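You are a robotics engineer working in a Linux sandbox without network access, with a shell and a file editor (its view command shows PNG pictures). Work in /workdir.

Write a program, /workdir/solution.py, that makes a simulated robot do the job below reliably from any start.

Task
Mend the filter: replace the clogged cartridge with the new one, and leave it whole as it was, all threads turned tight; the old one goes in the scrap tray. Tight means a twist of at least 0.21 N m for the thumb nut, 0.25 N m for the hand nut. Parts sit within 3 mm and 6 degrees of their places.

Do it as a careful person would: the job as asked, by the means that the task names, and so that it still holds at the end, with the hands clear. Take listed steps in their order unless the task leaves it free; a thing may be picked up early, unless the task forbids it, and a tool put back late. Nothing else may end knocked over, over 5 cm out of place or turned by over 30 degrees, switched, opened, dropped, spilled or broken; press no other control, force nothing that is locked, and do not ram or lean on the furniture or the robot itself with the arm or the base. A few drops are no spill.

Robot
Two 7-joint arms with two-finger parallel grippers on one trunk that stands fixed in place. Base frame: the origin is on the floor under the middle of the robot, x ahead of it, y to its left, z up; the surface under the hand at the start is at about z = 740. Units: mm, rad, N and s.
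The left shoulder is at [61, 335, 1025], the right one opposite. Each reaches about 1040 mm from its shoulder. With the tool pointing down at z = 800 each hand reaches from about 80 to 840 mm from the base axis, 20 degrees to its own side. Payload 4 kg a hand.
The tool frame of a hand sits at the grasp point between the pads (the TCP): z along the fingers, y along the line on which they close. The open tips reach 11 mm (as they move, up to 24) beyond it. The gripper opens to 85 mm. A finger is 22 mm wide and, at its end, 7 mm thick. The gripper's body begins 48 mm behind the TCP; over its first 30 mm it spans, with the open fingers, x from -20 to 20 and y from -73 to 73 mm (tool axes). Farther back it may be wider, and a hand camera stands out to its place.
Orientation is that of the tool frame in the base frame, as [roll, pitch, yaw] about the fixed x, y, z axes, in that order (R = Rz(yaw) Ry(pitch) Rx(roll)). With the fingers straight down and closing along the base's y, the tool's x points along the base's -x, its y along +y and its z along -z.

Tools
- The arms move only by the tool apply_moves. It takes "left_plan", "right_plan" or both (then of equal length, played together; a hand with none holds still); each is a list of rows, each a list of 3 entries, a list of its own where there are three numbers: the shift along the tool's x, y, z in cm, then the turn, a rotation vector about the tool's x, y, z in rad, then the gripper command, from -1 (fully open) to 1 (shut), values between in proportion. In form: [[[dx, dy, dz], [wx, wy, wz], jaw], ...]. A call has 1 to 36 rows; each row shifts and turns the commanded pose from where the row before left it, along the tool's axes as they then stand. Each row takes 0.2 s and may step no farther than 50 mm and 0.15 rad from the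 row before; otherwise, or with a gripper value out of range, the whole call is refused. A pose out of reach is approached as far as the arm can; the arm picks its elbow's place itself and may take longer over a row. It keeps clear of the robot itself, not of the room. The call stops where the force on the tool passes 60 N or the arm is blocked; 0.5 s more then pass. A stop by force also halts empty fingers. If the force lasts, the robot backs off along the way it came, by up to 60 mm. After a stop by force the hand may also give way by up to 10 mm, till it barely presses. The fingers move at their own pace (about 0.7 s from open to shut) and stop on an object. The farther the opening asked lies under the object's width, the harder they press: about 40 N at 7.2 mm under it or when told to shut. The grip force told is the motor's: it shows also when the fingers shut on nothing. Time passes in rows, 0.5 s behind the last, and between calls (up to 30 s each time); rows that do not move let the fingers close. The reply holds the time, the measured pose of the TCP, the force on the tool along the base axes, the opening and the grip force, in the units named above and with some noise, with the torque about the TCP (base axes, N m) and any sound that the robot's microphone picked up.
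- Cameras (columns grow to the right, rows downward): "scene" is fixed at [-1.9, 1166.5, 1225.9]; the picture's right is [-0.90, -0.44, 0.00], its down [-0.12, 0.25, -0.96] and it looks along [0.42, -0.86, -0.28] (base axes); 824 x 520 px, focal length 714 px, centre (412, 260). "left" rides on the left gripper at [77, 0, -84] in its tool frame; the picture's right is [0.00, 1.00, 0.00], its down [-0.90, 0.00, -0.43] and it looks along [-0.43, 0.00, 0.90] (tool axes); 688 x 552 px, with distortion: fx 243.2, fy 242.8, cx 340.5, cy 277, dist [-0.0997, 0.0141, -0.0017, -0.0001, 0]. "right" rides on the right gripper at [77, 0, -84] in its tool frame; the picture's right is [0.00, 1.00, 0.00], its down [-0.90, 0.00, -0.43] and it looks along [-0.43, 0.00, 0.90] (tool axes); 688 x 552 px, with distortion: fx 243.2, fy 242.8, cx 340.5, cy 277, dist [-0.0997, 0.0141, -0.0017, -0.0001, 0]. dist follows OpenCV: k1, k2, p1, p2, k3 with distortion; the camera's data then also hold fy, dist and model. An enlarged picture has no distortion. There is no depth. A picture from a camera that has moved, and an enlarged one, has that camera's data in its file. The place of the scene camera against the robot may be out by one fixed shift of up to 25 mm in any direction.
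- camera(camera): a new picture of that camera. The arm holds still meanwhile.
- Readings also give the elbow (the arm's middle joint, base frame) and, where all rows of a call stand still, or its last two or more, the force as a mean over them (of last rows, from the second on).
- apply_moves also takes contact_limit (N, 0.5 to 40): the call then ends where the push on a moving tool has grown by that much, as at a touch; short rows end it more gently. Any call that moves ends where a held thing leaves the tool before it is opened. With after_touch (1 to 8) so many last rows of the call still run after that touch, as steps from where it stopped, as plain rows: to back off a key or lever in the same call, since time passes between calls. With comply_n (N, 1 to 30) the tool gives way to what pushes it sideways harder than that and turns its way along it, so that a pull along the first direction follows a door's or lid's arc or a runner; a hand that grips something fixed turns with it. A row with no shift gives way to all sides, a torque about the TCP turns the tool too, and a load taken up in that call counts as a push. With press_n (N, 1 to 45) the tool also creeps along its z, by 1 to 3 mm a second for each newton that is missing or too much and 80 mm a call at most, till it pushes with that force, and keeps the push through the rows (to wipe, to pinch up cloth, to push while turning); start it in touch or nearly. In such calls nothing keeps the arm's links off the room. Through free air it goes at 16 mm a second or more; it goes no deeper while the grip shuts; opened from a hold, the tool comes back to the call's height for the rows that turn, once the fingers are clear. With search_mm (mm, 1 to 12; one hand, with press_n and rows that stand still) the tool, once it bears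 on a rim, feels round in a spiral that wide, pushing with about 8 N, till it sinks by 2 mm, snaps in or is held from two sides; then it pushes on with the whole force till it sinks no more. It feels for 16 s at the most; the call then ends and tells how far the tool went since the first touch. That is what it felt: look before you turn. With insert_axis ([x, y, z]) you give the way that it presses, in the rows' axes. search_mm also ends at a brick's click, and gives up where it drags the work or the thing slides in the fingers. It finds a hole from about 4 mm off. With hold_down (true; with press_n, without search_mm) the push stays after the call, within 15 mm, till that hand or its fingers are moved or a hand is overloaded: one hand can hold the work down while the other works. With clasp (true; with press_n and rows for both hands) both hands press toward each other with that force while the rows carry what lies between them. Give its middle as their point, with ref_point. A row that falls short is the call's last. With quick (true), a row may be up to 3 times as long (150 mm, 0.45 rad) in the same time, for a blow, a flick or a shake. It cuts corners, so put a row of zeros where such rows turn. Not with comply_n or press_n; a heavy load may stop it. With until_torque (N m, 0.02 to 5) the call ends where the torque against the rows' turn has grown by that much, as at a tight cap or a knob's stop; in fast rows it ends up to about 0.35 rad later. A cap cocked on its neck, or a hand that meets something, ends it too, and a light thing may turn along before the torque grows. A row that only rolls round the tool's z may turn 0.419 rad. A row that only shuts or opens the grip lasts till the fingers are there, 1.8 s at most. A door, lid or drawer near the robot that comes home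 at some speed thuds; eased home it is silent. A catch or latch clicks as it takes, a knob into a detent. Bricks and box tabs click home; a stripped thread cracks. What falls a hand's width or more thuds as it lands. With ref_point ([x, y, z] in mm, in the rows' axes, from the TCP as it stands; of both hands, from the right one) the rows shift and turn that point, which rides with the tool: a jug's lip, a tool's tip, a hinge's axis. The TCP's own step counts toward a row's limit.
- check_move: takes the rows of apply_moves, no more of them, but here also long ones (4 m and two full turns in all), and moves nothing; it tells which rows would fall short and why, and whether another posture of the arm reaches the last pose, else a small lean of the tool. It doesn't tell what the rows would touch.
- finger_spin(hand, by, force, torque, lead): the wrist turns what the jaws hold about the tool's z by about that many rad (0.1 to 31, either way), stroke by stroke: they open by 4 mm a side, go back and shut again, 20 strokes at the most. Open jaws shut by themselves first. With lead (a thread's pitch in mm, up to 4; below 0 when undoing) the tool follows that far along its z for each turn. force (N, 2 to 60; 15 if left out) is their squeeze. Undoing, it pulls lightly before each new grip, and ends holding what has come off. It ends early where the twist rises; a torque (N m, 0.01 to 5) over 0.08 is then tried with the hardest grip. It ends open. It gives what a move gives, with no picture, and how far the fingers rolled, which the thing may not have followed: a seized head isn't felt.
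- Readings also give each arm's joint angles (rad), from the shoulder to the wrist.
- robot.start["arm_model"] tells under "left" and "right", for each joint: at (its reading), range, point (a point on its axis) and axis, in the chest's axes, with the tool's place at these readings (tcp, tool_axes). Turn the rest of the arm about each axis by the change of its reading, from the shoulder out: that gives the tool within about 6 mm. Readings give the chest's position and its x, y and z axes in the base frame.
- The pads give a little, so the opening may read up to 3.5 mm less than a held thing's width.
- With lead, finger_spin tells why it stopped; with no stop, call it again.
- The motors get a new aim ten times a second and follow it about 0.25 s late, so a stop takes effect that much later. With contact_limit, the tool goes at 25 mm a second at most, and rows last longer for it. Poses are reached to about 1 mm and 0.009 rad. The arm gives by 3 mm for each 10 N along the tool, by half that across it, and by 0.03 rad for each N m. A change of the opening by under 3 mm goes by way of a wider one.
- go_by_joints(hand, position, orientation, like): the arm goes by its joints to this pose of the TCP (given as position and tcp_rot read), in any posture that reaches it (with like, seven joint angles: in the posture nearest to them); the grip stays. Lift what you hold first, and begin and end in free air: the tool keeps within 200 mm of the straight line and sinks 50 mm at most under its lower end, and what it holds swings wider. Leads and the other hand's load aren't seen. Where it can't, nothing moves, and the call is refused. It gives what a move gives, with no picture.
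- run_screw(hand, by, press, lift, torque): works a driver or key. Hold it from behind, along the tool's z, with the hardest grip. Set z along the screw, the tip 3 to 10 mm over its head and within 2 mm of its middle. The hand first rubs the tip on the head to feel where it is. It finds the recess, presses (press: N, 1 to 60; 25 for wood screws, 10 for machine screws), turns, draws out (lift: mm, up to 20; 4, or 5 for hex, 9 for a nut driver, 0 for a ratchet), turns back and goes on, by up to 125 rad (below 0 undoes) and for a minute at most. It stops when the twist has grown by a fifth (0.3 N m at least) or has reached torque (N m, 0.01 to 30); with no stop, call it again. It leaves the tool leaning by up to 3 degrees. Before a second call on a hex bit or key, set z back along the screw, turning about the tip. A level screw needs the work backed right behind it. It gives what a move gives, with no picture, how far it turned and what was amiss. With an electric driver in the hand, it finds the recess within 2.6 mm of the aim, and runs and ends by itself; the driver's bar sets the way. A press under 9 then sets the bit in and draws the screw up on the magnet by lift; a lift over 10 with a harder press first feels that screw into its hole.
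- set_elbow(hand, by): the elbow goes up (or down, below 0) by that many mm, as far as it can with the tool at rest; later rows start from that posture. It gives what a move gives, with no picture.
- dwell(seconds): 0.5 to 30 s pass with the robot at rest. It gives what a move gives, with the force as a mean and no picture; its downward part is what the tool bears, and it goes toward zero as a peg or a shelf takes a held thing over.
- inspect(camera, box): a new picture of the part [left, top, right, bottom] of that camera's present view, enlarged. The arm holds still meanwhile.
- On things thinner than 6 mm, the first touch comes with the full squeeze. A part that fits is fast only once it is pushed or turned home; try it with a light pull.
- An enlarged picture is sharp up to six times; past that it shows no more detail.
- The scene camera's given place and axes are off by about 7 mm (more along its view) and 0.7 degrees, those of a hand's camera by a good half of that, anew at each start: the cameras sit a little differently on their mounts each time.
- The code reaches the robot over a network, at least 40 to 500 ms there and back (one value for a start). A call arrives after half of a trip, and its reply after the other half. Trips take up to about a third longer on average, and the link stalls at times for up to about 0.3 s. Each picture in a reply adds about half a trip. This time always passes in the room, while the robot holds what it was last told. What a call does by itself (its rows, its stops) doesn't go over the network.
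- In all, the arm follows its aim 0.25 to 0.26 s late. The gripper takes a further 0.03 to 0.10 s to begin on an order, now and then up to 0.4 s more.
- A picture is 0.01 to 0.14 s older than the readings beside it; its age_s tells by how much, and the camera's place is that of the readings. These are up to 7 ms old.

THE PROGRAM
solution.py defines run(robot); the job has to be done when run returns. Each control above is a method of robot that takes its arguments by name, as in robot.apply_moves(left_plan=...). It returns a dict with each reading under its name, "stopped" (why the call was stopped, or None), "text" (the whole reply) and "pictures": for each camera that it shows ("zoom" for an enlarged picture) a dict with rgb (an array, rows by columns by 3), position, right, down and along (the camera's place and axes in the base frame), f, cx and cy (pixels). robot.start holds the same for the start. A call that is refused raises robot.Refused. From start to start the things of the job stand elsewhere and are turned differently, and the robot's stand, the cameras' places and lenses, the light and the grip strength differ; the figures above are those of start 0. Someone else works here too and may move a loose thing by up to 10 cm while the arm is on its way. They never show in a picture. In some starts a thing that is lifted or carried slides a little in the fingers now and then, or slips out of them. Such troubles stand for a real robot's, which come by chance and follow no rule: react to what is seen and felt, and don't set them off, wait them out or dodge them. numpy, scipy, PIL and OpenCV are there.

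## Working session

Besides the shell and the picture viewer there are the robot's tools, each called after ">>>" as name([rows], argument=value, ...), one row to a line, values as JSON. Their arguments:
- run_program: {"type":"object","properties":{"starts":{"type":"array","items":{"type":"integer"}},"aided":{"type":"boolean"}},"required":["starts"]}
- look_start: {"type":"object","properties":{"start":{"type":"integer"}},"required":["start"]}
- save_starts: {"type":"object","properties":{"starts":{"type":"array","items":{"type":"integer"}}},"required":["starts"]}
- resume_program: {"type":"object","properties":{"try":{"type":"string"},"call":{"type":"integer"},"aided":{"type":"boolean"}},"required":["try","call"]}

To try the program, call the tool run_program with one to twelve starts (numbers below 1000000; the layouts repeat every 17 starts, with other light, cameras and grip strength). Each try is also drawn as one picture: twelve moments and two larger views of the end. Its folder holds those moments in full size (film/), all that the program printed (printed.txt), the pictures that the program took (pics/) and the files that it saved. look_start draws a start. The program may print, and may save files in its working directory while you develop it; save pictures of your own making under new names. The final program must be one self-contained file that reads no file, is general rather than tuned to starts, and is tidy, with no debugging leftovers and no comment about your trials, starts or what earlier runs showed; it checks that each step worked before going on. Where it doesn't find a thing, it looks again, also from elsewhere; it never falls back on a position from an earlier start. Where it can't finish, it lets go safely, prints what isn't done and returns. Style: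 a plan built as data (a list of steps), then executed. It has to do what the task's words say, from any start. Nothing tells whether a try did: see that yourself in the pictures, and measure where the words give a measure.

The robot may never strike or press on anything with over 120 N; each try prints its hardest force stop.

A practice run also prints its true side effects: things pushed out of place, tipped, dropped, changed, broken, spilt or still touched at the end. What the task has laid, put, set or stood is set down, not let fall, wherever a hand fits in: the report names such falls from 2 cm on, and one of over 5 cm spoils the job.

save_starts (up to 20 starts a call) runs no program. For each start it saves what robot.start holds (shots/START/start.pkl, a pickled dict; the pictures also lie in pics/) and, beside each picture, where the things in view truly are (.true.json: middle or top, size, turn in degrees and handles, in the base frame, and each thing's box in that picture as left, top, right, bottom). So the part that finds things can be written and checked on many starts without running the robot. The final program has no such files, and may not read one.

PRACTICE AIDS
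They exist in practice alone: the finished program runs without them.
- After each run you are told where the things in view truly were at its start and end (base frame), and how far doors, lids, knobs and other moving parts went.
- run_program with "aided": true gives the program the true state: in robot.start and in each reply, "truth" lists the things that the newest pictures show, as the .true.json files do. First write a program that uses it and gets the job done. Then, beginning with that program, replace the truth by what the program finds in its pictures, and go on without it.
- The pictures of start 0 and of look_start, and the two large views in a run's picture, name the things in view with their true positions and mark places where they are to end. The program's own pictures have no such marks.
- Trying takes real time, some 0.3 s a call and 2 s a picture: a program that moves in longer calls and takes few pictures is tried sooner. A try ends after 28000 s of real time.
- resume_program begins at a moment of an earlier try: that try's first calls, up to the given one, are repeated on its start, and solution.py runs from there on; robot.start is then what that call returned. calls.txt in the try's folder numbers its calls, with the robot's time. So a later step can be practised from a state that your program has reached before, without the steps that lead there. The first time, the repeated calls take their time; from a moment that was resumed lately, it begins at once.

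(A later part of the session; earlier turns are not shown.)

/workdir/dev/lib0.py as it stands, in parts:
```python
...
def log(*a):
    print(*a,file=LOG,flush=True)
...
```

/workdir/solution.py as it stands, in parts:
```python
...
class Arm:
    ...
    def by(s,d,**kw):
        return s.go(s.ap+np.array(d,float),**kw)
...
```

```bash
cd /workdir
cat > dev/t1.py <<'E'
import pickle,cv2,numpy as np
def proj(pic,P):
    d=P-pic['position'];z=d@pic['along']
    x,y=d@pic['right']/z,d@pic['down']/z
    r2=x*x+y*y
    if 'dist' in pic:
        k1,k2,p1,p2,k3=pic['dist'];k=1+k1*r2+k2*r2*r2+k3*r2**3
        x,y=x*k+2*p1*x*y+p2*(r2+2*x*x),y*k+p1*(r2+2*y*y)+2*p2*x*y
    return np.where(z>0,pic['cx']+pic['f']*x,-1),pic['cy']+pic.get('fy',pic['f'])*y
X,Y=np.meshgrid(np.arange(1100,0,-5.),np.arange(1000,-1000,-5.),indexing='ij')
P=np.dstack([X,Y,np.full_like(X,740)])
out=[]
for s in range(17):
    d=pickle.load(open(f'shots/{s}/start.pkl','rb'))
    ims=[]
    for c in ('left','right'):
        p=d['pictures'][c];u,v=proj(p,P)
        ims.append(cv2.remap(p['rgb'],u.astype('f4'),v.astype('f4'),cv2.INTER_LINEAR))
        print(s,c,p['f'],p['cx'],p['cy'],p['dist'][:2],np.median(p['rgb'][150:300,280:400].reshape(-1,3),0),end=' | ') if s in(1,4,9,12) else 0
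    im=np.where((Y>100)[...,None],ims[0],ims[1]).copy()
    for y in (-600,-400,0,400,600): cv2.line(im,((1000-y)//5,0),((1000-y)//5,220),(255,0,255),1)
    for x in (200,400,600,800): cv2.line(im,(0,(1100-x)//5),(400,(1100-x)//5),(255,0,255),1)
    out.append(im)
out+= [out[0]*0]*3
cv2.imwrite('pics/a.png',np.vstack([np.hstack(out[i*4:i*4+4]) for i in range(5)])[:,:,::-1])
E
python3 dev/t1.py
```

```text
1 left 243.2 340.5 277.0 [-0.0997  0.0141] [157. 166. 134.] | 1 right 243.2 340.5 277.0 [-0.0997  0.0141] [148. 140. 105.] | 4 left 243.2 340.5 277.0 [-0.0997  0.0141] [211. 203. 169.] | 4 right 243.2 340.5 277.0 [-0.0997  0.0141] [187. 201. 170.] | 9 left 243.2 340.5 277.0 [-0.0997  0.0141] [150. 163. 141.] | 9 right 243.2 340.5 277.0 [-0.0997  0.0141] [136. 136. 113.] | 12 left 243.2 340.5 277.0 [-0.0997  0.0141] [116. 117.  90.] | 12 right 243.2 340.5 277.0 [-0.0997  0.0141] [106. 103.  81.] | 
```

View /workdir/pics/a.png

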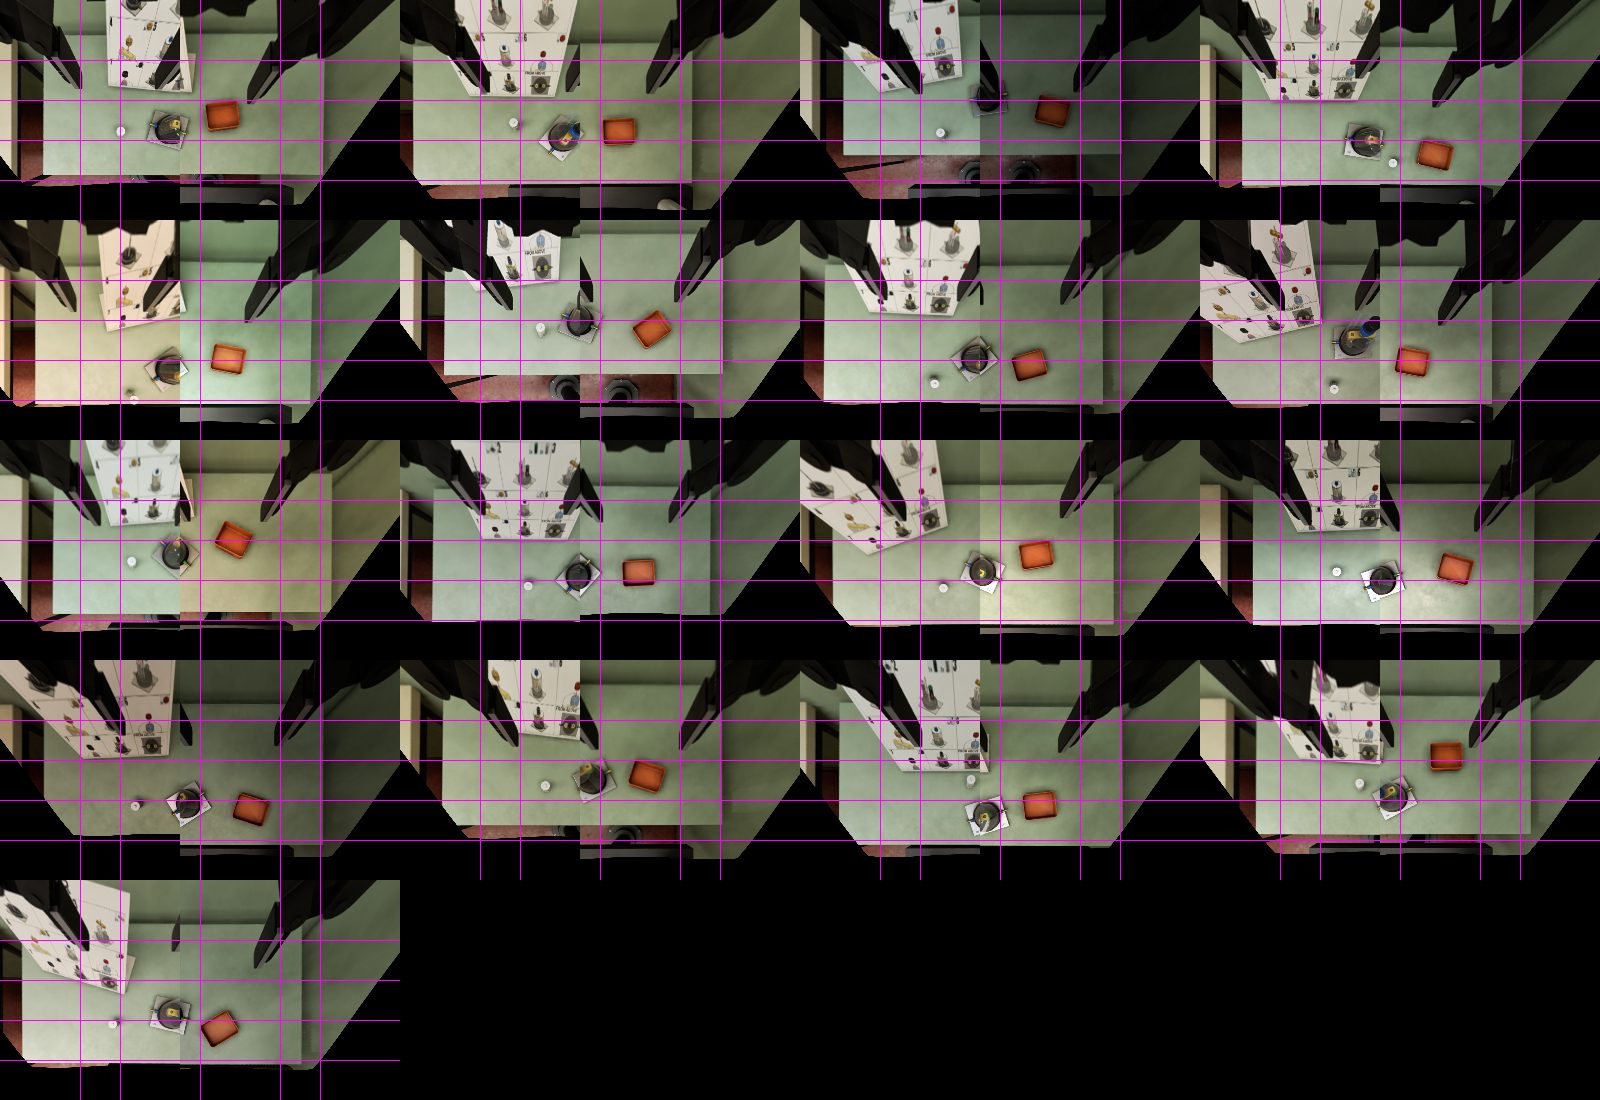

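```bash
cd /workdir; mkdir -p src; cat > src/10_hand.py <<'E'


# ---------------------------------------------------------------- the arms

def wrap(angle):
    return (angle + math.pi) % (2 * math.pi) - math.pi


def unit(angle):
    return np.array([math.cos(angle), math.sin(angle)])


def turn(vector):
    return Rotation.from_rotvec(vector).as_matrix()


def tool_axes(heading, lean=(0.0, 0.0, 0.0)):
    """Fingers down, the camera looking along `heading`, then leant by a rotation vector."""
    c, s = math.cos(heading), math.sin(heading)
    return turn(lean) @ np.array([[-c, -s, 0.0], [-s, c, 0.0], [0.0, 0.0, -1.0]])


def jaw_for(opening):
    return float(np.clip(1.0 - opening / 42.5, -1.0, 1.0))


class Hand:
    """One arm. It keeps the aim as a place, a heading that is not wrapped, and a lean."""

    def __init__(self, robot, side):
        self.robot, self.side = robot, side
        self.model = robot.start["arm_model"][side]
        self.chest = np.array(robot.start["chest position"], float)
        self.shoulder = self.chest + self.model["point"][1]
        self.jaw = -1.0
        self.read(robot.start)
        self.aim, self.heading, self.lean = self.pos.copy(), self.measured_heading(), np.zeros(3)

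    def read(self, reply):
        key = self.side + "_"
        self.pos = np.array(reply[key + "position"], float)
        self.rot = Rotation.from_euler("xyz", reply[key + "tcp_rot"]).as_matrix()
        self.joints = np.array(reply[key + "joint angles"], float)
        self.width = reply[key + "gripper_width"]
        self.squeeze = reply[key + "grip_force"]
        self.force = np.array(reply.get(key + "mean force", reply[key + "wrist_force"]), float)
        self.twist = reply[key + "torque"][2]
        self.stopped = reply["stopped"]

    def measured_heading(self):
        return math.atan2(-self.rot[0, 1], self.rot[1, 1])

    def easy_heading(self, xy):
        """The heading that leaves the wrist in the middle of its range."""
        return math.atan2(self.shoulder[1] - xy[1], self.shoulder[0] - xy[0]) % (2 * math.pi)

    def within_range(self, xy, heading):
        easy = self.easy_heading(xy)
        return easy + wrap(heading - easy)

    def by_joints(self, pos, rot, like):
        self.read(self.robot.go_by_joints(
            hand=self.side, position=[float(v) for v in pos], like=[float(v) for v in like],
            orientation=Rotation.from_matrix(rot).as_euler("xyz").tolist()))

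    def unwind(self, pos):
        """Go to a place in free air and bring the wrist to the middle of its range."""
        heading = self.easy_heading(pos)
        self.by_joints(pos, tool_axes(heading), [*self.joints[:6], 0.0])
        self.aim, self.heading, self.lean = np.array(pos, float), heading, np.zeros(3)

    def stow(self):
        """Raise the arm above its own shoulder, out of the other arm's way."""
        joints = np.array([*STOWED_JOINTS, np.clip(self.joints[6], -2.6, 2.6)])
        rot, shift = np.eye(3), np.zeros(3)
        for axis, point, angle in zip(self.model["axis"], self.model["point"], joints - self.model["at"]):
            step = turn(np.array(axis) * angle)
            shift, rot = shift + rot @ (point - step @ point), rot @ step
        self.by_joints(self.chest + rot @ self.model["tcp"] + shift,
                       rot @ np.array(self.model["tool_axes"]).T, joints)

    def still(self, count=1):
        return [[[0.0, 0.0, 0.0], [0.0, 0.0, 0.0], self.jaw]] * count

    def play(self, rows, **options):
        for first in range(0, len(rows), 36):
            plan = {self.side + "_plan": rows[first:first + 36]}
            self.read(self.robot.apply_moves(**plan, **options))
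            if self.stopped:
                break

    def move(self, pos, heading=None, lean=None, step=40.0, hold=0, **options):
        """A straight move. False where it was stopped; the aim is then where it got to."""
        pos = np.array(pos, float)
        heading = self.heading if heading is None else heading
        lean = self.lean if lean is None else np.array(lean, float)
        shift, swing, tip = pos - self.aim, heading - self.heading, lean - self.lean
        count = max(1, math.ceil(np.linalg.norm(shift) / step),
                    math.ceil((abs(swing) + np.linalg.norm(tip)) / 0.145))
        frames = [tool_axes(self.heading + swing * i / count, self.lean + tip * i / count)
                  for i in range(count + 1)]
        rows = [[(a.T @ shift / count / 10).tolist(), Rotation.from_matrix(a.T @ b).as_rotvec().tolist(), self.jaw]
                for a, b in zip(frames, frames[1:])]
        self.play(rows + self.still(hold), **options)
        done = 1.0
        if self.stopped and shift @ shift > 0.01:
            done = float(np.clip((self.pos - self.aim) @ shift / (shift @ shift), 0.0, 1.0))
        self.aim, self.heading, self.lean = self.aim + shift * done, self.heading + swing * done, self.lean + tip * done
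        return not self.stopped

    def to_height(self, z, **options):
        return self.move([self.aim[0], self.aim[1], z], **options)

    def settle(self, tolerance=0.5):
        """Take out what the arm misses its aim by."""
        goal = tool_axes(self.heading, self.lean)
        for _ in range(5):
            miss = self.aim - self.pos
            twist = Rotation.from_matrix(self.rot.T @ goal).as_rotvec()
            askew = np.linalg.norm(twist) > 0.008
            if np.linalg.norm(miss[:2]) < tolerance and abs(miss[2]) < 2 * tolerance and not askew:
                return
            if np.linalg.norm(miss) > 25 or np.linalg.norm(twist) > 0.14:
                raise Trouble("the arm does not reach its aim")
            self.play([[(goal.T @ miss * 0.08).tolist(), (twist * 0.8 * askew).tolist(), self.jaw]] + self.still())

    def set_jaw(self, opening, wait=1):
        self.jaw = jaw_for(opening)
        self.play(self.still(wait))

    def roll_rows(self, angle):
        count = math.ceil(abs(angle) / 0.418)
        return [[[0.0, 0.0, 0.0], [0.0, 0.0, angle / count], self.jaw]] * count

    def roll(self, angle, **options):
        """Turn about the tool's axis, clockwise as seen from above. Gives how far it got."""
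        self.play(self.roll_rows(angle), **options)
        if self.stopped:
            angle = angle / 2 + wrap(self.heading - angle / 2 - self.measured_heading())
        self.heading -= angle
        return angle
E
cat > dev/head.py <<'E'
import math, pickle, time
import cv2
import numpy as np
from scipy.spatial.transform import Rotation
STOWED_JOINTS = (0.0, -0.3, 0.0, 1.3, 0.0, 1.1)
class Trouble(Exception): pass
LOG=open('log.txt','w')
def log(*a): print(*a,file=LOG,flush=True)
E
cat dev/head.py src/10_hand.py > solution.py; cat >> solution.py <<'E'
def truth(r,name):
    for t in r.get('truth',[]):
        if t['name']==name: return t
def box(h,P,rad):
    a=math.radians(25.5);d=h.rot.T@(np.array(P)-h.pos)-[77,0,-84]
    z=d@[-math.sin(a),0,math.cos(a)];x=d[1]/z;y=d@[-math.cos(a),0,-math.sin(a)]/z
    k=1-0.1*(x*x+y*y);u,v=342+243*x*k,276+243*y*k;s=max(rad*243/z,46)
    return [int(u-s),int(v-s),int(u+s),int(v+s)]
def run(robot):
    L=Hand(robot,'left');R=Hand(robot,'right');D=[]
    def snap(tag,P=None,rad=40):
        r=robot.camera(camera='left') if P is None else robot.inspect(camera='left',box=box(L,P,rad))
        D.append(dict(tag=tag,pic=list(r['pictures'].values())[0],pos=L.pos.copy(),rot=L.rot.copy(),truth=r['truth']))
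    c=np.array(truth(robot.start,'hand nut')['centre'])+[0,0,10];n=np.array(truth(robot.start,'new cartridge')['centre'])+[0,0,32]
    R.stow();log('stow',R.pos,R.joints)
    e=L.easy_heading(c)
    L.unwind([*(c[:2]+60*unit(e)),1090]);L.play(L.still(2));log(L.pos,L.joints);snap('survey')
    for rel,local,tip in [(0,(77,0,110),0),(-1.57,(0,0,65),0),(-1.57,(30,40,110),0.35),(0,(20,-40,70),-0.3),(1.57,(0,0,65),0),(1.57,(77,0,65),0)]:
        h=e+rel;lean=np.array([*unit(h+math.pi/2),0])*tip
        L.move(c-tool_axes(h,lean)@local,h,lean,hold=2);log(rel,(L.pos-L.aim).round(1),L.joints[6],L.stopped);snap('nut',c)
        if tip==0 and local[0]==0: snap('wide')
    e=L.easy_heading(n)
    L.move([*(n[:2]+77*unit(e)),1000],e,(0,0,0),hold=2);snap('wide')
    L.to_height(900,hold=2);snap('cart',n);snap('wide')
    for st in (40,15):
        for z in (1060,900):
            L.to_height(z,step=st);a=(L.pos-L.aim).round(1);L.play(L.still(2));b=(L.pos-L.aim).round(1);L.settle();log(st,z,a,b,(L.pos-L.aim).round(1))
    L.to_height(1050)
    pickle.dump(D,open('data.pkl','wb'))
E
```

```text
(no output)
```

>>> run_program(starts=[0,2,4,5,7,9,10,11,12,14], aided=true)

```text
start 0: the program ran to its end; ended at 59 s after 45 calls; force stops 0; side effects: none; picture: runs/009_start0/film.png
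truly, at the start (base frame, mm): filter head middle [454.0, 168.0, 827.0], turned -106.0 degrees; new cartridge middle [441.0, 406.0, 778.0], turned 110.0 degrees; carbon cartridge middle [444.0, 133.0, 804.0], turned -106.0 degrees; clamp bar middle [454.0, 168.0, 841.0], turned -106.0 degrees; filter cover middle [454.0, 168.0, 829.0], turned -106.0 degrees; sealing washer middle [454.0, 168.0, 898.0], turned -106.0 degrees; thumb nut middle [454.0, 168.0, 854.0], turned -106.0 degrees; hand nut middle [454.0, 168.0, 913.0], turned -106.0 degrees; clogged cartridge middle [464.0, 202.0, 804.0], turned -106.0 degrees; scrap top [508.0, -101.0, 744.0], turned -82.0 degrees; scrap tray middle [508.0, -101.0, 757.0], turned -82.0 degrees; filter leaflet middle [750.0, 246.0, 873.0], turned -95.0 degrees
truly, at the end (base frame, mm): filter head middle [454.0, 168.0, 827.0], turned -106.0 degrees; new cartridge middle [441.0, 406.0, 778.0], turned 110.0 degrees; carbon cartridge middle [444.0, 133.0, 804.0], turned -106.0 degrees; clamp bar middle [454.0, 168.0, 841.0], turned -106.0 degrees; filter cover middle [454.0, 168.0, 829.0], turned -106.0 degrees; sealing washer middle [454.0, 168.0, 898.0], turned -106.0 degrees; thumb nut middle [454.0, 168.0, 854.0], turned -106.0 degrees; hand nut middle [454.0, 168.0, 913.0], turned -106.0 degrees; clogged cartridge middle [464.0, 202.0, 804.0], turned -106.0 degrees

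start 2: the program crashed; ended at 42 s after 25 calls; force stops 0; side effects: none; picture: runs/009_start2/film.png
truly, at the start (base frame, mm): filter head middle [609.0, 56.0, 827.0], turned -82.0 degrees; new cartridge middle [426.0, 284.0, 778.0], turned 105.0 degrees; carbon cartridge middle [614.0, 20.0, 804.0], turned -82.0 degrees; clamp bar middle [609.0, 56.0, 841.0], turned -82.0 degrees; filter cover middle [609.0, 56.0, 829.0], turned -82.0 degrees; sealing washer middle [609.0, 56.0, 898.0], turned -82.0 degrees; thumb nut middle [609.0, 56.0, 854.0], turned -82.0 degrees; hand nut middle [609.0, 56.0, 913.0], turned -82.0 degrees; clogged cartridge middle [604.0, 91.0, 804.0], turned -82.0 degrees; scrap top [533.0, -257.0, 744.0], turned -104.0 degrees; scrap tray middle [533.0, -257.0, 757.0], turned -104.0 degrees
truly, at the end (base frame, mm): filter head middle [609.0, 56.0, 827.0], turned -82.0 degrees; new cartridge middle [426.0, 284.0, 778.0], turned 105.0 degrees; carbon cartridge middle [614.0, 20.0, 804.0], turned -82.0 degrees; clamp bar middle [609.0, 56.0, 841.0], turned -82.0 degrees; filter cover middle [609.0, 56.0, 829.0], turned -82.0 degrees; sealing washer middle [609.0, 56.0, 898.0], turned -82.0 degrees; thumb nut middle [609.0, 56.0, 854.0], turned -82.0 degrees; hand nut middle [609.0, 56.0, 913.0], turned -82.0 degrees; clogged cartridge middle [604.0, 91.0, 804.0], turned -82.0 degrees; filter leaflet middle [828.0, 436.0, 873.0], turned -73.0 degrees
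Traceback (most recent call last):
  File "solution.py", line 176, in run
    L.to_height(z,step=st);a=(L.pos-L.aim).round(1);L.play(L.still(2));b=(L.pos-L.aim).round(1);L.settle();log(st,z,a,b,(L.pos-L.aim).round(1))
                                                                                                ~~~~~~~~^^
  File "solution.py", line 132, in settle
    raise Trouble("the arm does not reach its aim")
<run_path>.Trouble: the arm does not reach its aim

start 4: the program crashed; ended at 38 s after 25 calls; force stops 0; side effects: none; picture: runs/009_start4/film.png
truly, at the start (base frame, mm): filter head middle [355.0, 171.0, 827.0], turned -55.0 degrees; new cartridge middle [232.0, 365.0, 778.0], turned 11.0 degrees; carbon cartridge middle [375.0, 142.0, 804.0], turned -55.0 degrees; clamp bar middle [355.0, 171.0, 841.0], turned -55.0 degrees; filter cover middle [355.0, 171.0, 829.0], turned -55.0 degrees; sealing washer middle [355.0, 171.0, 898.0], turned -55.0 degrees; thumb nut middle [355.0, 171.0, 854.0], turned -55.0 degrees; hand nut middle [355.0, 171.0, 913.0], turned -55.0 degrees; clogged cartridge middle [334.0, 201.0, 804.0], turned -55.0 degrees; scrap top [395.0, -134.0, 744.0], turned -100.0 degrees; scrap tray middle [395.0, -134.0, 757.0], turned -100.0 degrees; filter leaflet middle [683.0, 290.0, 873.0], turned -78.0 degrees
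truly, at the end (base frame, mm): filter head middle [355.0, 171.0, 827.0], turned -55.0 degrees; new cartridge middle [232.0, 365.0, 778.0], turned 11.0 degrees; carbon cartridge middle [375.0, 142.0, 804.0], turned -55.0 degrees; clamp bar middle [355.0, 171.0, 841.0], turned -55.0 degrees; filter cover middle [355.0, 171.0, 829.0], turned -55.0 degrees; sealing washer middle [355.0, 171.0, 898.0], turned -55.0 degrees; thumb nut middle [355.0, 171.0, 854.0], turned -55.0 degrees; hand nut middle [355.0, 171.0, 913.0], turned -55.0 degrees; clogged cartridge middle [334.0, 201.0, 804.0], turned -55.0 degrees; scrap top [395.0, -134.0, 744.0], turned -100.0 degrees
Traceback (most recent call last):
  File "solution.py", line 176, in run
    L.to_height(z,step=st);a=(L.pos-L.aim).round(1);L.play(L.still(2));b=(L.pos-L.aim).round(1);L.settle();log(st,z,a,b,(L.pos-L.aim).round(1))
                                                                                                ~~~~~~~~^^
  File "solution.py", line 132, in settle
    raise Trouble("the arm does not reach its aim")
<run_path>.Trouble: the arm does not reach its aim

start 5: the program ran to its end; ended at 63 s after 41 calls; force stops 0; side effects: none; picture: runs/009_start5/film.png
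truly, at the start (base frame, mm): filter head middle [587.0, 100.0, 827.0], turned -113.0 degrees; new cartridge middle [538.0, 294.0, 778.0], turned 116.0 degrees; carbon cartridge middle [572.0, 67.0, 804.0], turned -113.0 degrees; clamp bar middle [587.0, 100.0, 841.0], turned -113.0 degrees; filter cover middle [587.0, 100.0, 829.0], turned -113.0 degrees; sealing washer middle [587.0, 100.0, 898.0], turned -113.0 degrees; thumb nut middle [587.0, 100.0, 854.0], turned -113.0 degrees; hand nut middle [587.0, 100.0, 913.0], turned -113.0 degrees; clogged cartridge middle [601.0, 133.0, 804.0], turned -113.0 degrees; scrap top [538.0, -248.0, 744.0], turned -55.0 degrees; scrap tray middle [538.0, -248.0, 757.0], turned -55.0 degrees
truly, at the end (base frame, mm): filter head middle [587.0, 100.0, 827.0], turned -113.0 degrees; new cartridge middle [538.0, 294.0, 778.0], turned 116.0 degrees; carbon cartridge middle [572.0, 67.0, 804.0], turned -113.0 degrees; clamp bar middle [587.0, 100.0, 841.0], turned -113.0 degrees; filter cover middle [587.0, 100.0, 829.0], turned -113.0 degrees; sealing washer middle [587.0, 100.0, 898.0], turned -113.0 degrees; thumb nut middle [587.0, 100.0, 854.0], turned -113.0 degrees; hand nut middle [587.0, 100.0, 913.0], turned -113.0 degrees; clogged cartridge middle [601.0, 133.0, 804.0], turned -113.0 degrees

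start 7: the program ran to its end; ended at 78 s after 48 calls; force stops 0; side effects: none; picture: runs/009_start7/film.png
truly, at the start (base frame, mm): filter head middle [489.0, 239.0, 827.0], turned -87.0 degrees; new cartridge middle [275.0, 337.0, 778.0], turned -170.0 degrees; carbon cartridge middle [490.0, 203.0, 804.0], turned -87.0 degrees; clamp bar middle [489.0, 239.0, 841.0], turned -87.0 degrees; filter cover middle [489.0, 239.0, 829.0], turned -87.0 degrees; sealing washer middle [489.0, 239.0, 898.0], turned -87.0 degrees; thumb nut middle [489.0, 239.0, 854.0], turned -87.0 degrees; hand nut middle [489.0, 239.0, 913.0], turned -87.0 degrees; clogged cartridge middle [487.0, 275.0, 804.0], turned -87.0 degrees; scrap top [385.0, -52.0, 744.0], turned -100.0 degrees; scrap tray middle [385.0, -52.0, 757.0], turned -100.0 degrees; filter leaflet middle [628.0, 614.0, 873.0], turned -77.0 degrees
truly, at the end (base frame, mm): filter head middle [489.0, 239.0, 827.0], turned -87.0 degrees; new cartridge middle [275.0, 337.0, 778.0], turned -170.0 degrees; carbon cartridge middle [490.0, 203.0, 804.0], turned -87.0 degrees; clamp bar middle [489.0, 239.0, 841.0], turned -87.0 degrees; filter cover middle [489.0, 239.0, 829.0], turned -87.0 degrees; sealing washer middle [489.0, 239.0, 898.0], turned -87.0 degrees; thumb nut middle [489.0, 239.0, 854.0], turned -87.0 degrees; hand nut middle [489.0, 239.0, 913.0], turned -87.0 degrees; clogged cartridge middle [487.0, 275.0, 804.0], turned -87.0 degrees; scrap top [385.0, -52.0, 744.0], turned -100.0 degrees

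start 9: the program ran to its end; ended at 64 s after 40 calls; force stops 0; side effects: none; picture: runs/009_start9/film.png
truly, at the start (base frame, mm): filter head middle [424.0, 110.0, 827.0], turned -41.0 degrees; new cartridge middle [390.0, 361.0, 778.0], turned -46.0 degrees; carbon cartridge middle [451.0, 86.0, 804.0], turned -41.0 degrees; clamp bar middle [424.0, 110.0, 841.0], turned -41.0 degrees; filter cover middle [424.0, 110.0, 829.0], turned -41.0 degrees; sealing washer middle [424.0, 110.0, 898.0], turned -41.0 degrees; thumb nut middle [424.0, 110.0, 854.0], turned -41.0 degrees; hand nut middle [424.0, 110.0, 913.0], turned -41.0 degrees; clogged cartridge middle [397.0, 134.0, 804.0], turned -41.0 degrees; scrap top [438.0, -191.0, 744.0], turned -87.0 degrees; scrap tray middle [438.0, -191.0, 757.0], turned -87.0 degrees; filter leaflet middle [711.0, 372.0, 873.0], turned -91.0 degrees
truly, at the end (base frame, mm): filter head middle [424.0, 110.0, 827.0], turned -41.0 degrees; new cartridge middle [390.0, 361.0, 778.0], turned -46.0 degrees; carbon cartridge middle [451.0, 86.0, 804.0], turned -41.0 degrees; clamp bar middle [424.0, 110.0, 841.0], turned -41.0 degrees; filter cover middle [424.0, 110.0, 829.0], turned -41.0 degrees; clogged cartridge middle [397.0, 134.0, 804.0], turned -41.0 degrees

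start 10: the program crashed; ended at 37 s after 25 calls; force stops 0; side effects: none; picture: runs/009_start10/film.png
truly, at the start (base frame, mm): filter head middle [440.0, 91.0, 827.0], turned -115.0 degrees; new cartridge middle [366.0, 283.0, 778.0], turned -59.0 degrees; carbon cartridge middle [425.0, 58.0, 804.0], turned -115.0 degrees; clamp bar middle [440.0, 91.0, 841.0], turned -115.0 degrees; filter cover middle [440.0, 91.0, 829.0], turned -115.0 degrees; sealing washer middle [440.0, 91.0, 898.0], turned -115.0 degrees; thumb nut middle [440.0, 91.0, 854.0], turned -115.0 degrees; hand nut middle [440.0, 91.0, 913.0], turned -115.0 degrees; clogged cartridge middle [455.0, 124.0, 804.0], turned -115.0 degrees; scrap top [517.0, -169.0, 744.0], turned -81.0 degrees; scrap tray middle [517.0, -169.0, 757.0], turned -81.0 degrees; filter leaflet middle [691.0, 492.0, 873.0], turned -71.0 degrees
truly, at the end (base frame, mm): filter head middle [440.0, 91.0, 827.0], turned -115.0 degrees; new cartridge middle [366.0, 283.0, 778.0], turned -59.0 degrees; carbon cartridge middle [425.0, 58.0, 804.0], turned -115.0 degrees; clamp bar middle [440.0, 91.0, 841.0], turned -115.0 degrees; filter cover middle [440.0, 91.0, 829.0], turned -115.0 degrees; sealing washer middle [440.0, 91.0, 898.0], turned -115.0 degrees; thumb nut middle [440.0, 91.0, 854.0], turned -115.0 degrees; hand nut middle [440.0, 91.0, 913.0], turned -115.0 degrees; clogged cartridge middle [455.0, 124.0, 804.0], turned -115.0 degrees; filter leaflet middle [691.0, 492.0, 873.0], turned -71.0 degrees
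Traceback (most recent call last):
  File "solution.py", line 176, in run
    L.to_height(z,step=st);a=(L.pos-L.aim).round(1);L.play(L.still(2));b=(L.pos-L.aim).round(1);L.settle();log(st,z,a,b,(L.pos-L.aim).round(1))
                                                                                                ~~~~~~~~^^
  File "solution.py", line 132, in settle
    raise Trouble("the arm does not reach its aim")
<run_path>.Trouble: the arm does not reach its aim

start 11: the program ran to its end; ended at 63 s after 45 calls; force stops 0; side effects: none; picture: runs/009_start11/film.png
truly, at the start (base frame, mm): filter head middle [396.0, 90.0, 827.0], turned -70.0 degrees; new cartridge middle [438.0, 312.0, 778.0], turned 160.0 degrees; carbon cartridge middle [408.0, 56.0, 804.0], turned -70.0 degrees; clamp bar middle [396.0, 90.0, 841.0], turned -70.0 degrees; filter cover middle [396.0, 90.0, 829.0], turned -70.0 degrees; sealing washer middle [396.0, 90.0, 898.0], turned -70.0 degrees; thumb nut middle [396.0, 90.0, 854.0], turned -70.0 degrees; hand nut middle [396.0, 90.0, 913.0], turned -70.0 degrees; clogged cartridge middle [384.0, 124.0, 804.0], turned -70.0 degrees; scrap top [448.0, -260.0, 744.0], turned -105.0 degrees; scrap tray middle [448.0, -260.0, 757.0], turned -105.0 degrees; filter leaflet middle [747.0, 307.0, 873.0], turned -87.0 degrees
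truly, at the end (base frame, mm): filter head middle [396.0, 90.0, 827.0], turned -70.0 degrees; new cartridge middle [438.0, 312.0, 778.0], turned 160.0 degrees; carbon cartridge middle [408.0, 56.0, 804.0], turned -70.0 degrees; clamp bar middle [396.0, 90.0, 841.0], turned -70.0 degrees; filter cover middle [396.0, 90.0, 829.0], turned -70.0 degrees; sealing washer middle [396.0, 90.0, 898.0], turned -70.0 degrees; thumb nut middle [396.0, 90.0, 854.0], turned -70.0 degrees; hand nut middle [396.0, 90.0, 913.0], turned -70.0 degrees; clogged cartridge middle [384.0, 124.0, 804.0], turned -70.0 degrees; scrap top [448.0, -260.0, 744.0], turned -105.0 degrees; filter leaflet middle [747.0, 307.0, 873.0], turned -87.0 degrees

start 12: the program ran to its end; ended at 68 s after 39 calls; force stops 0; side effects: none; picture: runs/009_start12/film.png
truly, at the start (base frame, mm): filter head middle [382.0, 59.0, 827.0], turned -57.0 degrees; new cartridge middle [377.0, 304.0, 778.0], turned -35.0 degrees; carbon cartridge middle [402.0, 29.0, 804.0], turned -57.0 degrees; clamp bar middle [382.0, 59.0, 841.0], turned -57.0 degrees; filter cover middle [382.0, 59.0, 829.0], turned -57.0 degrees; sealing washer middle [382.0, 59.0, 898.0], turned -57.0 degrees; thumb nut middle [382.0, 59.0, 854.0], turned -57.0 degrees; hand nut middle [382.0, 59.0, 913.0], turned -57.0 degrees; clogged cartridge middle [363.0, 90.0, 804.0], turned -57.0 degrees; scrap top [353.0, -244.0, 744.0], turned -108.0 degrees; filter leaflet middle [706.0, 376.0, 873.0], turned -88.0 degrees; scrap tray middle [353.0, -244.0, 757.0], turned -108.0 degrees
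truly, at the end (base frame, mm): filter head middle [382.0, 59.0, 827.0], turned -57.0 degrees; new cartridge middle [377.0, 304.0, 778.0], turned -35.0 degrees; carbon cartridge middle [402.0, 29.0, 804.0], turned -57.0 degrees; clamp bar middle [382.0, 59.0, 841.0], turned -57.0 degrees; filter cover middle [382.0, 59.0, 829.0], turned -57.0 degrees; sealing washer middle [382.0, 59.0, 898.0], turned -57.0 degrees; thumb nut middle [382.0, 59.0, 854.0], turned -57.0 degrees; hand nut middle [382.0, 59.0, 913.0], turned -57.0 degrees; clogged cartridge middle [363.0, 90.0, 804.0], turned -57.0 degrees; scrap top [353.0, -244.0, 744.0], turned -108.0 degrees

start 14: the program ran to its end; ended at 67 s after 41 calls; force stops 0; side effects: none; picture: runs/009_start14/film.png
truly, at the start (base frame, mm): filter head middle [327.0, 65.0, 827.0], turned -72.0 degrees; new cartridge middle [479.0, 147.0, 778.0], turned 117.0 degrees; carbon cartridge middle [338.0, 30.0, 804.0], turned -72.0 degrees; clamp bar middle [327.0, 65.0, 841.0], turned -72.0 degrees; filter cover middle [327.0, 65.0, 829.0], turned -72.0 degrees; sealing washer middle [327.0, 65.0, 898.0], turned -72.0 degrees; thumb nut middle [327.0, 65.0, 854.0], turned -72.0 degrees; hand nut middle [327.0, 65.0, 913.0], turned -72.0 degrees; clogged cartridge middle [315.0, 99.0, 804.0], turned -72.0 degrees; scrap top [378.0, -186.0, 744.0], turned -83.0 degrees; scrap tray middle [378.0, -186.0, 757.0], turned -83.0 degrees; filter leaflet middle [638.0, 269.0, 873.0], turned -90.0 degrees
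truly, at the end (base frame, mm): filter head middle [327.0, 65.0, 827.0], turned -72.0 degrees; new cartridge middle [479.0, 147.0, 778.0], turned 117.0 degrees; carbon cartridge middle [338.0, 30.0, 804.0], turned -72.0 degrees; clamp bar middle [327.0, 65.0, 841.0], turned -72.0 degrees; filter cover middle [327.0, 65.0, 829.0], turned -72.0 degrees; sealing washer middle [327.0, 65.0, 898.0], turned -72.0 degrees; thumb nut middle [327.0, 65.0, 854.0], turned -72.0 degrees; hand nut middle [327.0, 65.0, 913.0], turned -72.0 degrees; clogged cartridge middle [315.0, 99.0, 804.0], turned -72.0 degrees; filter leaflet middle [638.0, 269.0, 873.0], turned -90.0 degrees
```

```bash
cd /workdir; cat runs/009_start0/log.txt runs/009_start2/log.txt; python3 - <<'E'
import pickle,glob,cv2,numpy as np
rows=[]
for f in sorted(glob.glob('runs/009*/data.pkl')):
    D=pickle.load(open(f,'rb'))
    rows.append(np.hstack([cv2.resize(d['pic']['rgb'],(220,176),interpolation=cv2.INTER_AREA) for d in D if d['tag'] in('nut','cart','survey')]))
cv2.imwrite('pics/a.png',np.vstack(rows)[:,:,::-1])
E
```

```text
stow [ 467.  -329.3 1440.9] [ 0.038 -0.3    0.021  1.297  0.019  1.105  2.353]
[ 398.4  191.9 1089.8] [ 0.492  0.127  0.131  1.581 -0.021  1.436  0.038]
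0 [-0.3 -0.3  0.2] 0.037 None
-1.57 [0.5 0.3 0.4] 1.562 None
-1.57 [-0.6 -0.5  0.5] 1.977 None
0 [ 0.9 -0.3 -1.1] 0.059 None
1.57 [-0.7  0.1 -0.4] -1.295 None
1.57 [-1.9 -1.3  1. ] -1.484 None
40 1060 [ 1.4 -0.9 -1.2] [ 1.2  0.1 -0.8] [-0.6  0.3  0.2]
40 900 [-0.4 -0.3  0.6] [-0.4 -0.3  1.1] [-0.2 -0.1 -0.1]
15 1060 [-0.7 -1.1 -1.1] [-0.7 -1.  -1.4] [-0.2  0.2  0.5]
15 900 [-0.7  0.3  0.6] [-0.6  0.3  0.7] [-0.4 -0.5  0.8]
stow [ 467.  -328.8 1441.1] [ 0.031 -0.3    0.017  1.299  0.014  1.103  2.463]
[ 555.7   83.1 1089.9] [ 0.206  0.677 -0.639  0.853  0.384  1.703 -0.204]
0 [ 0.1 -1.   2.7] -0.257 None
-1.57 [ 1.   0.2 -0.8] 1.248 None
-1.57 [0.2 1.3 1.2] 1.63 None
0 [56.  51.4 13.1] 1.077 None
1.57 [77.3 15.1  5.1] -0.508 None
1.57 [36.7 80.1 19.3] -0.665 None
```

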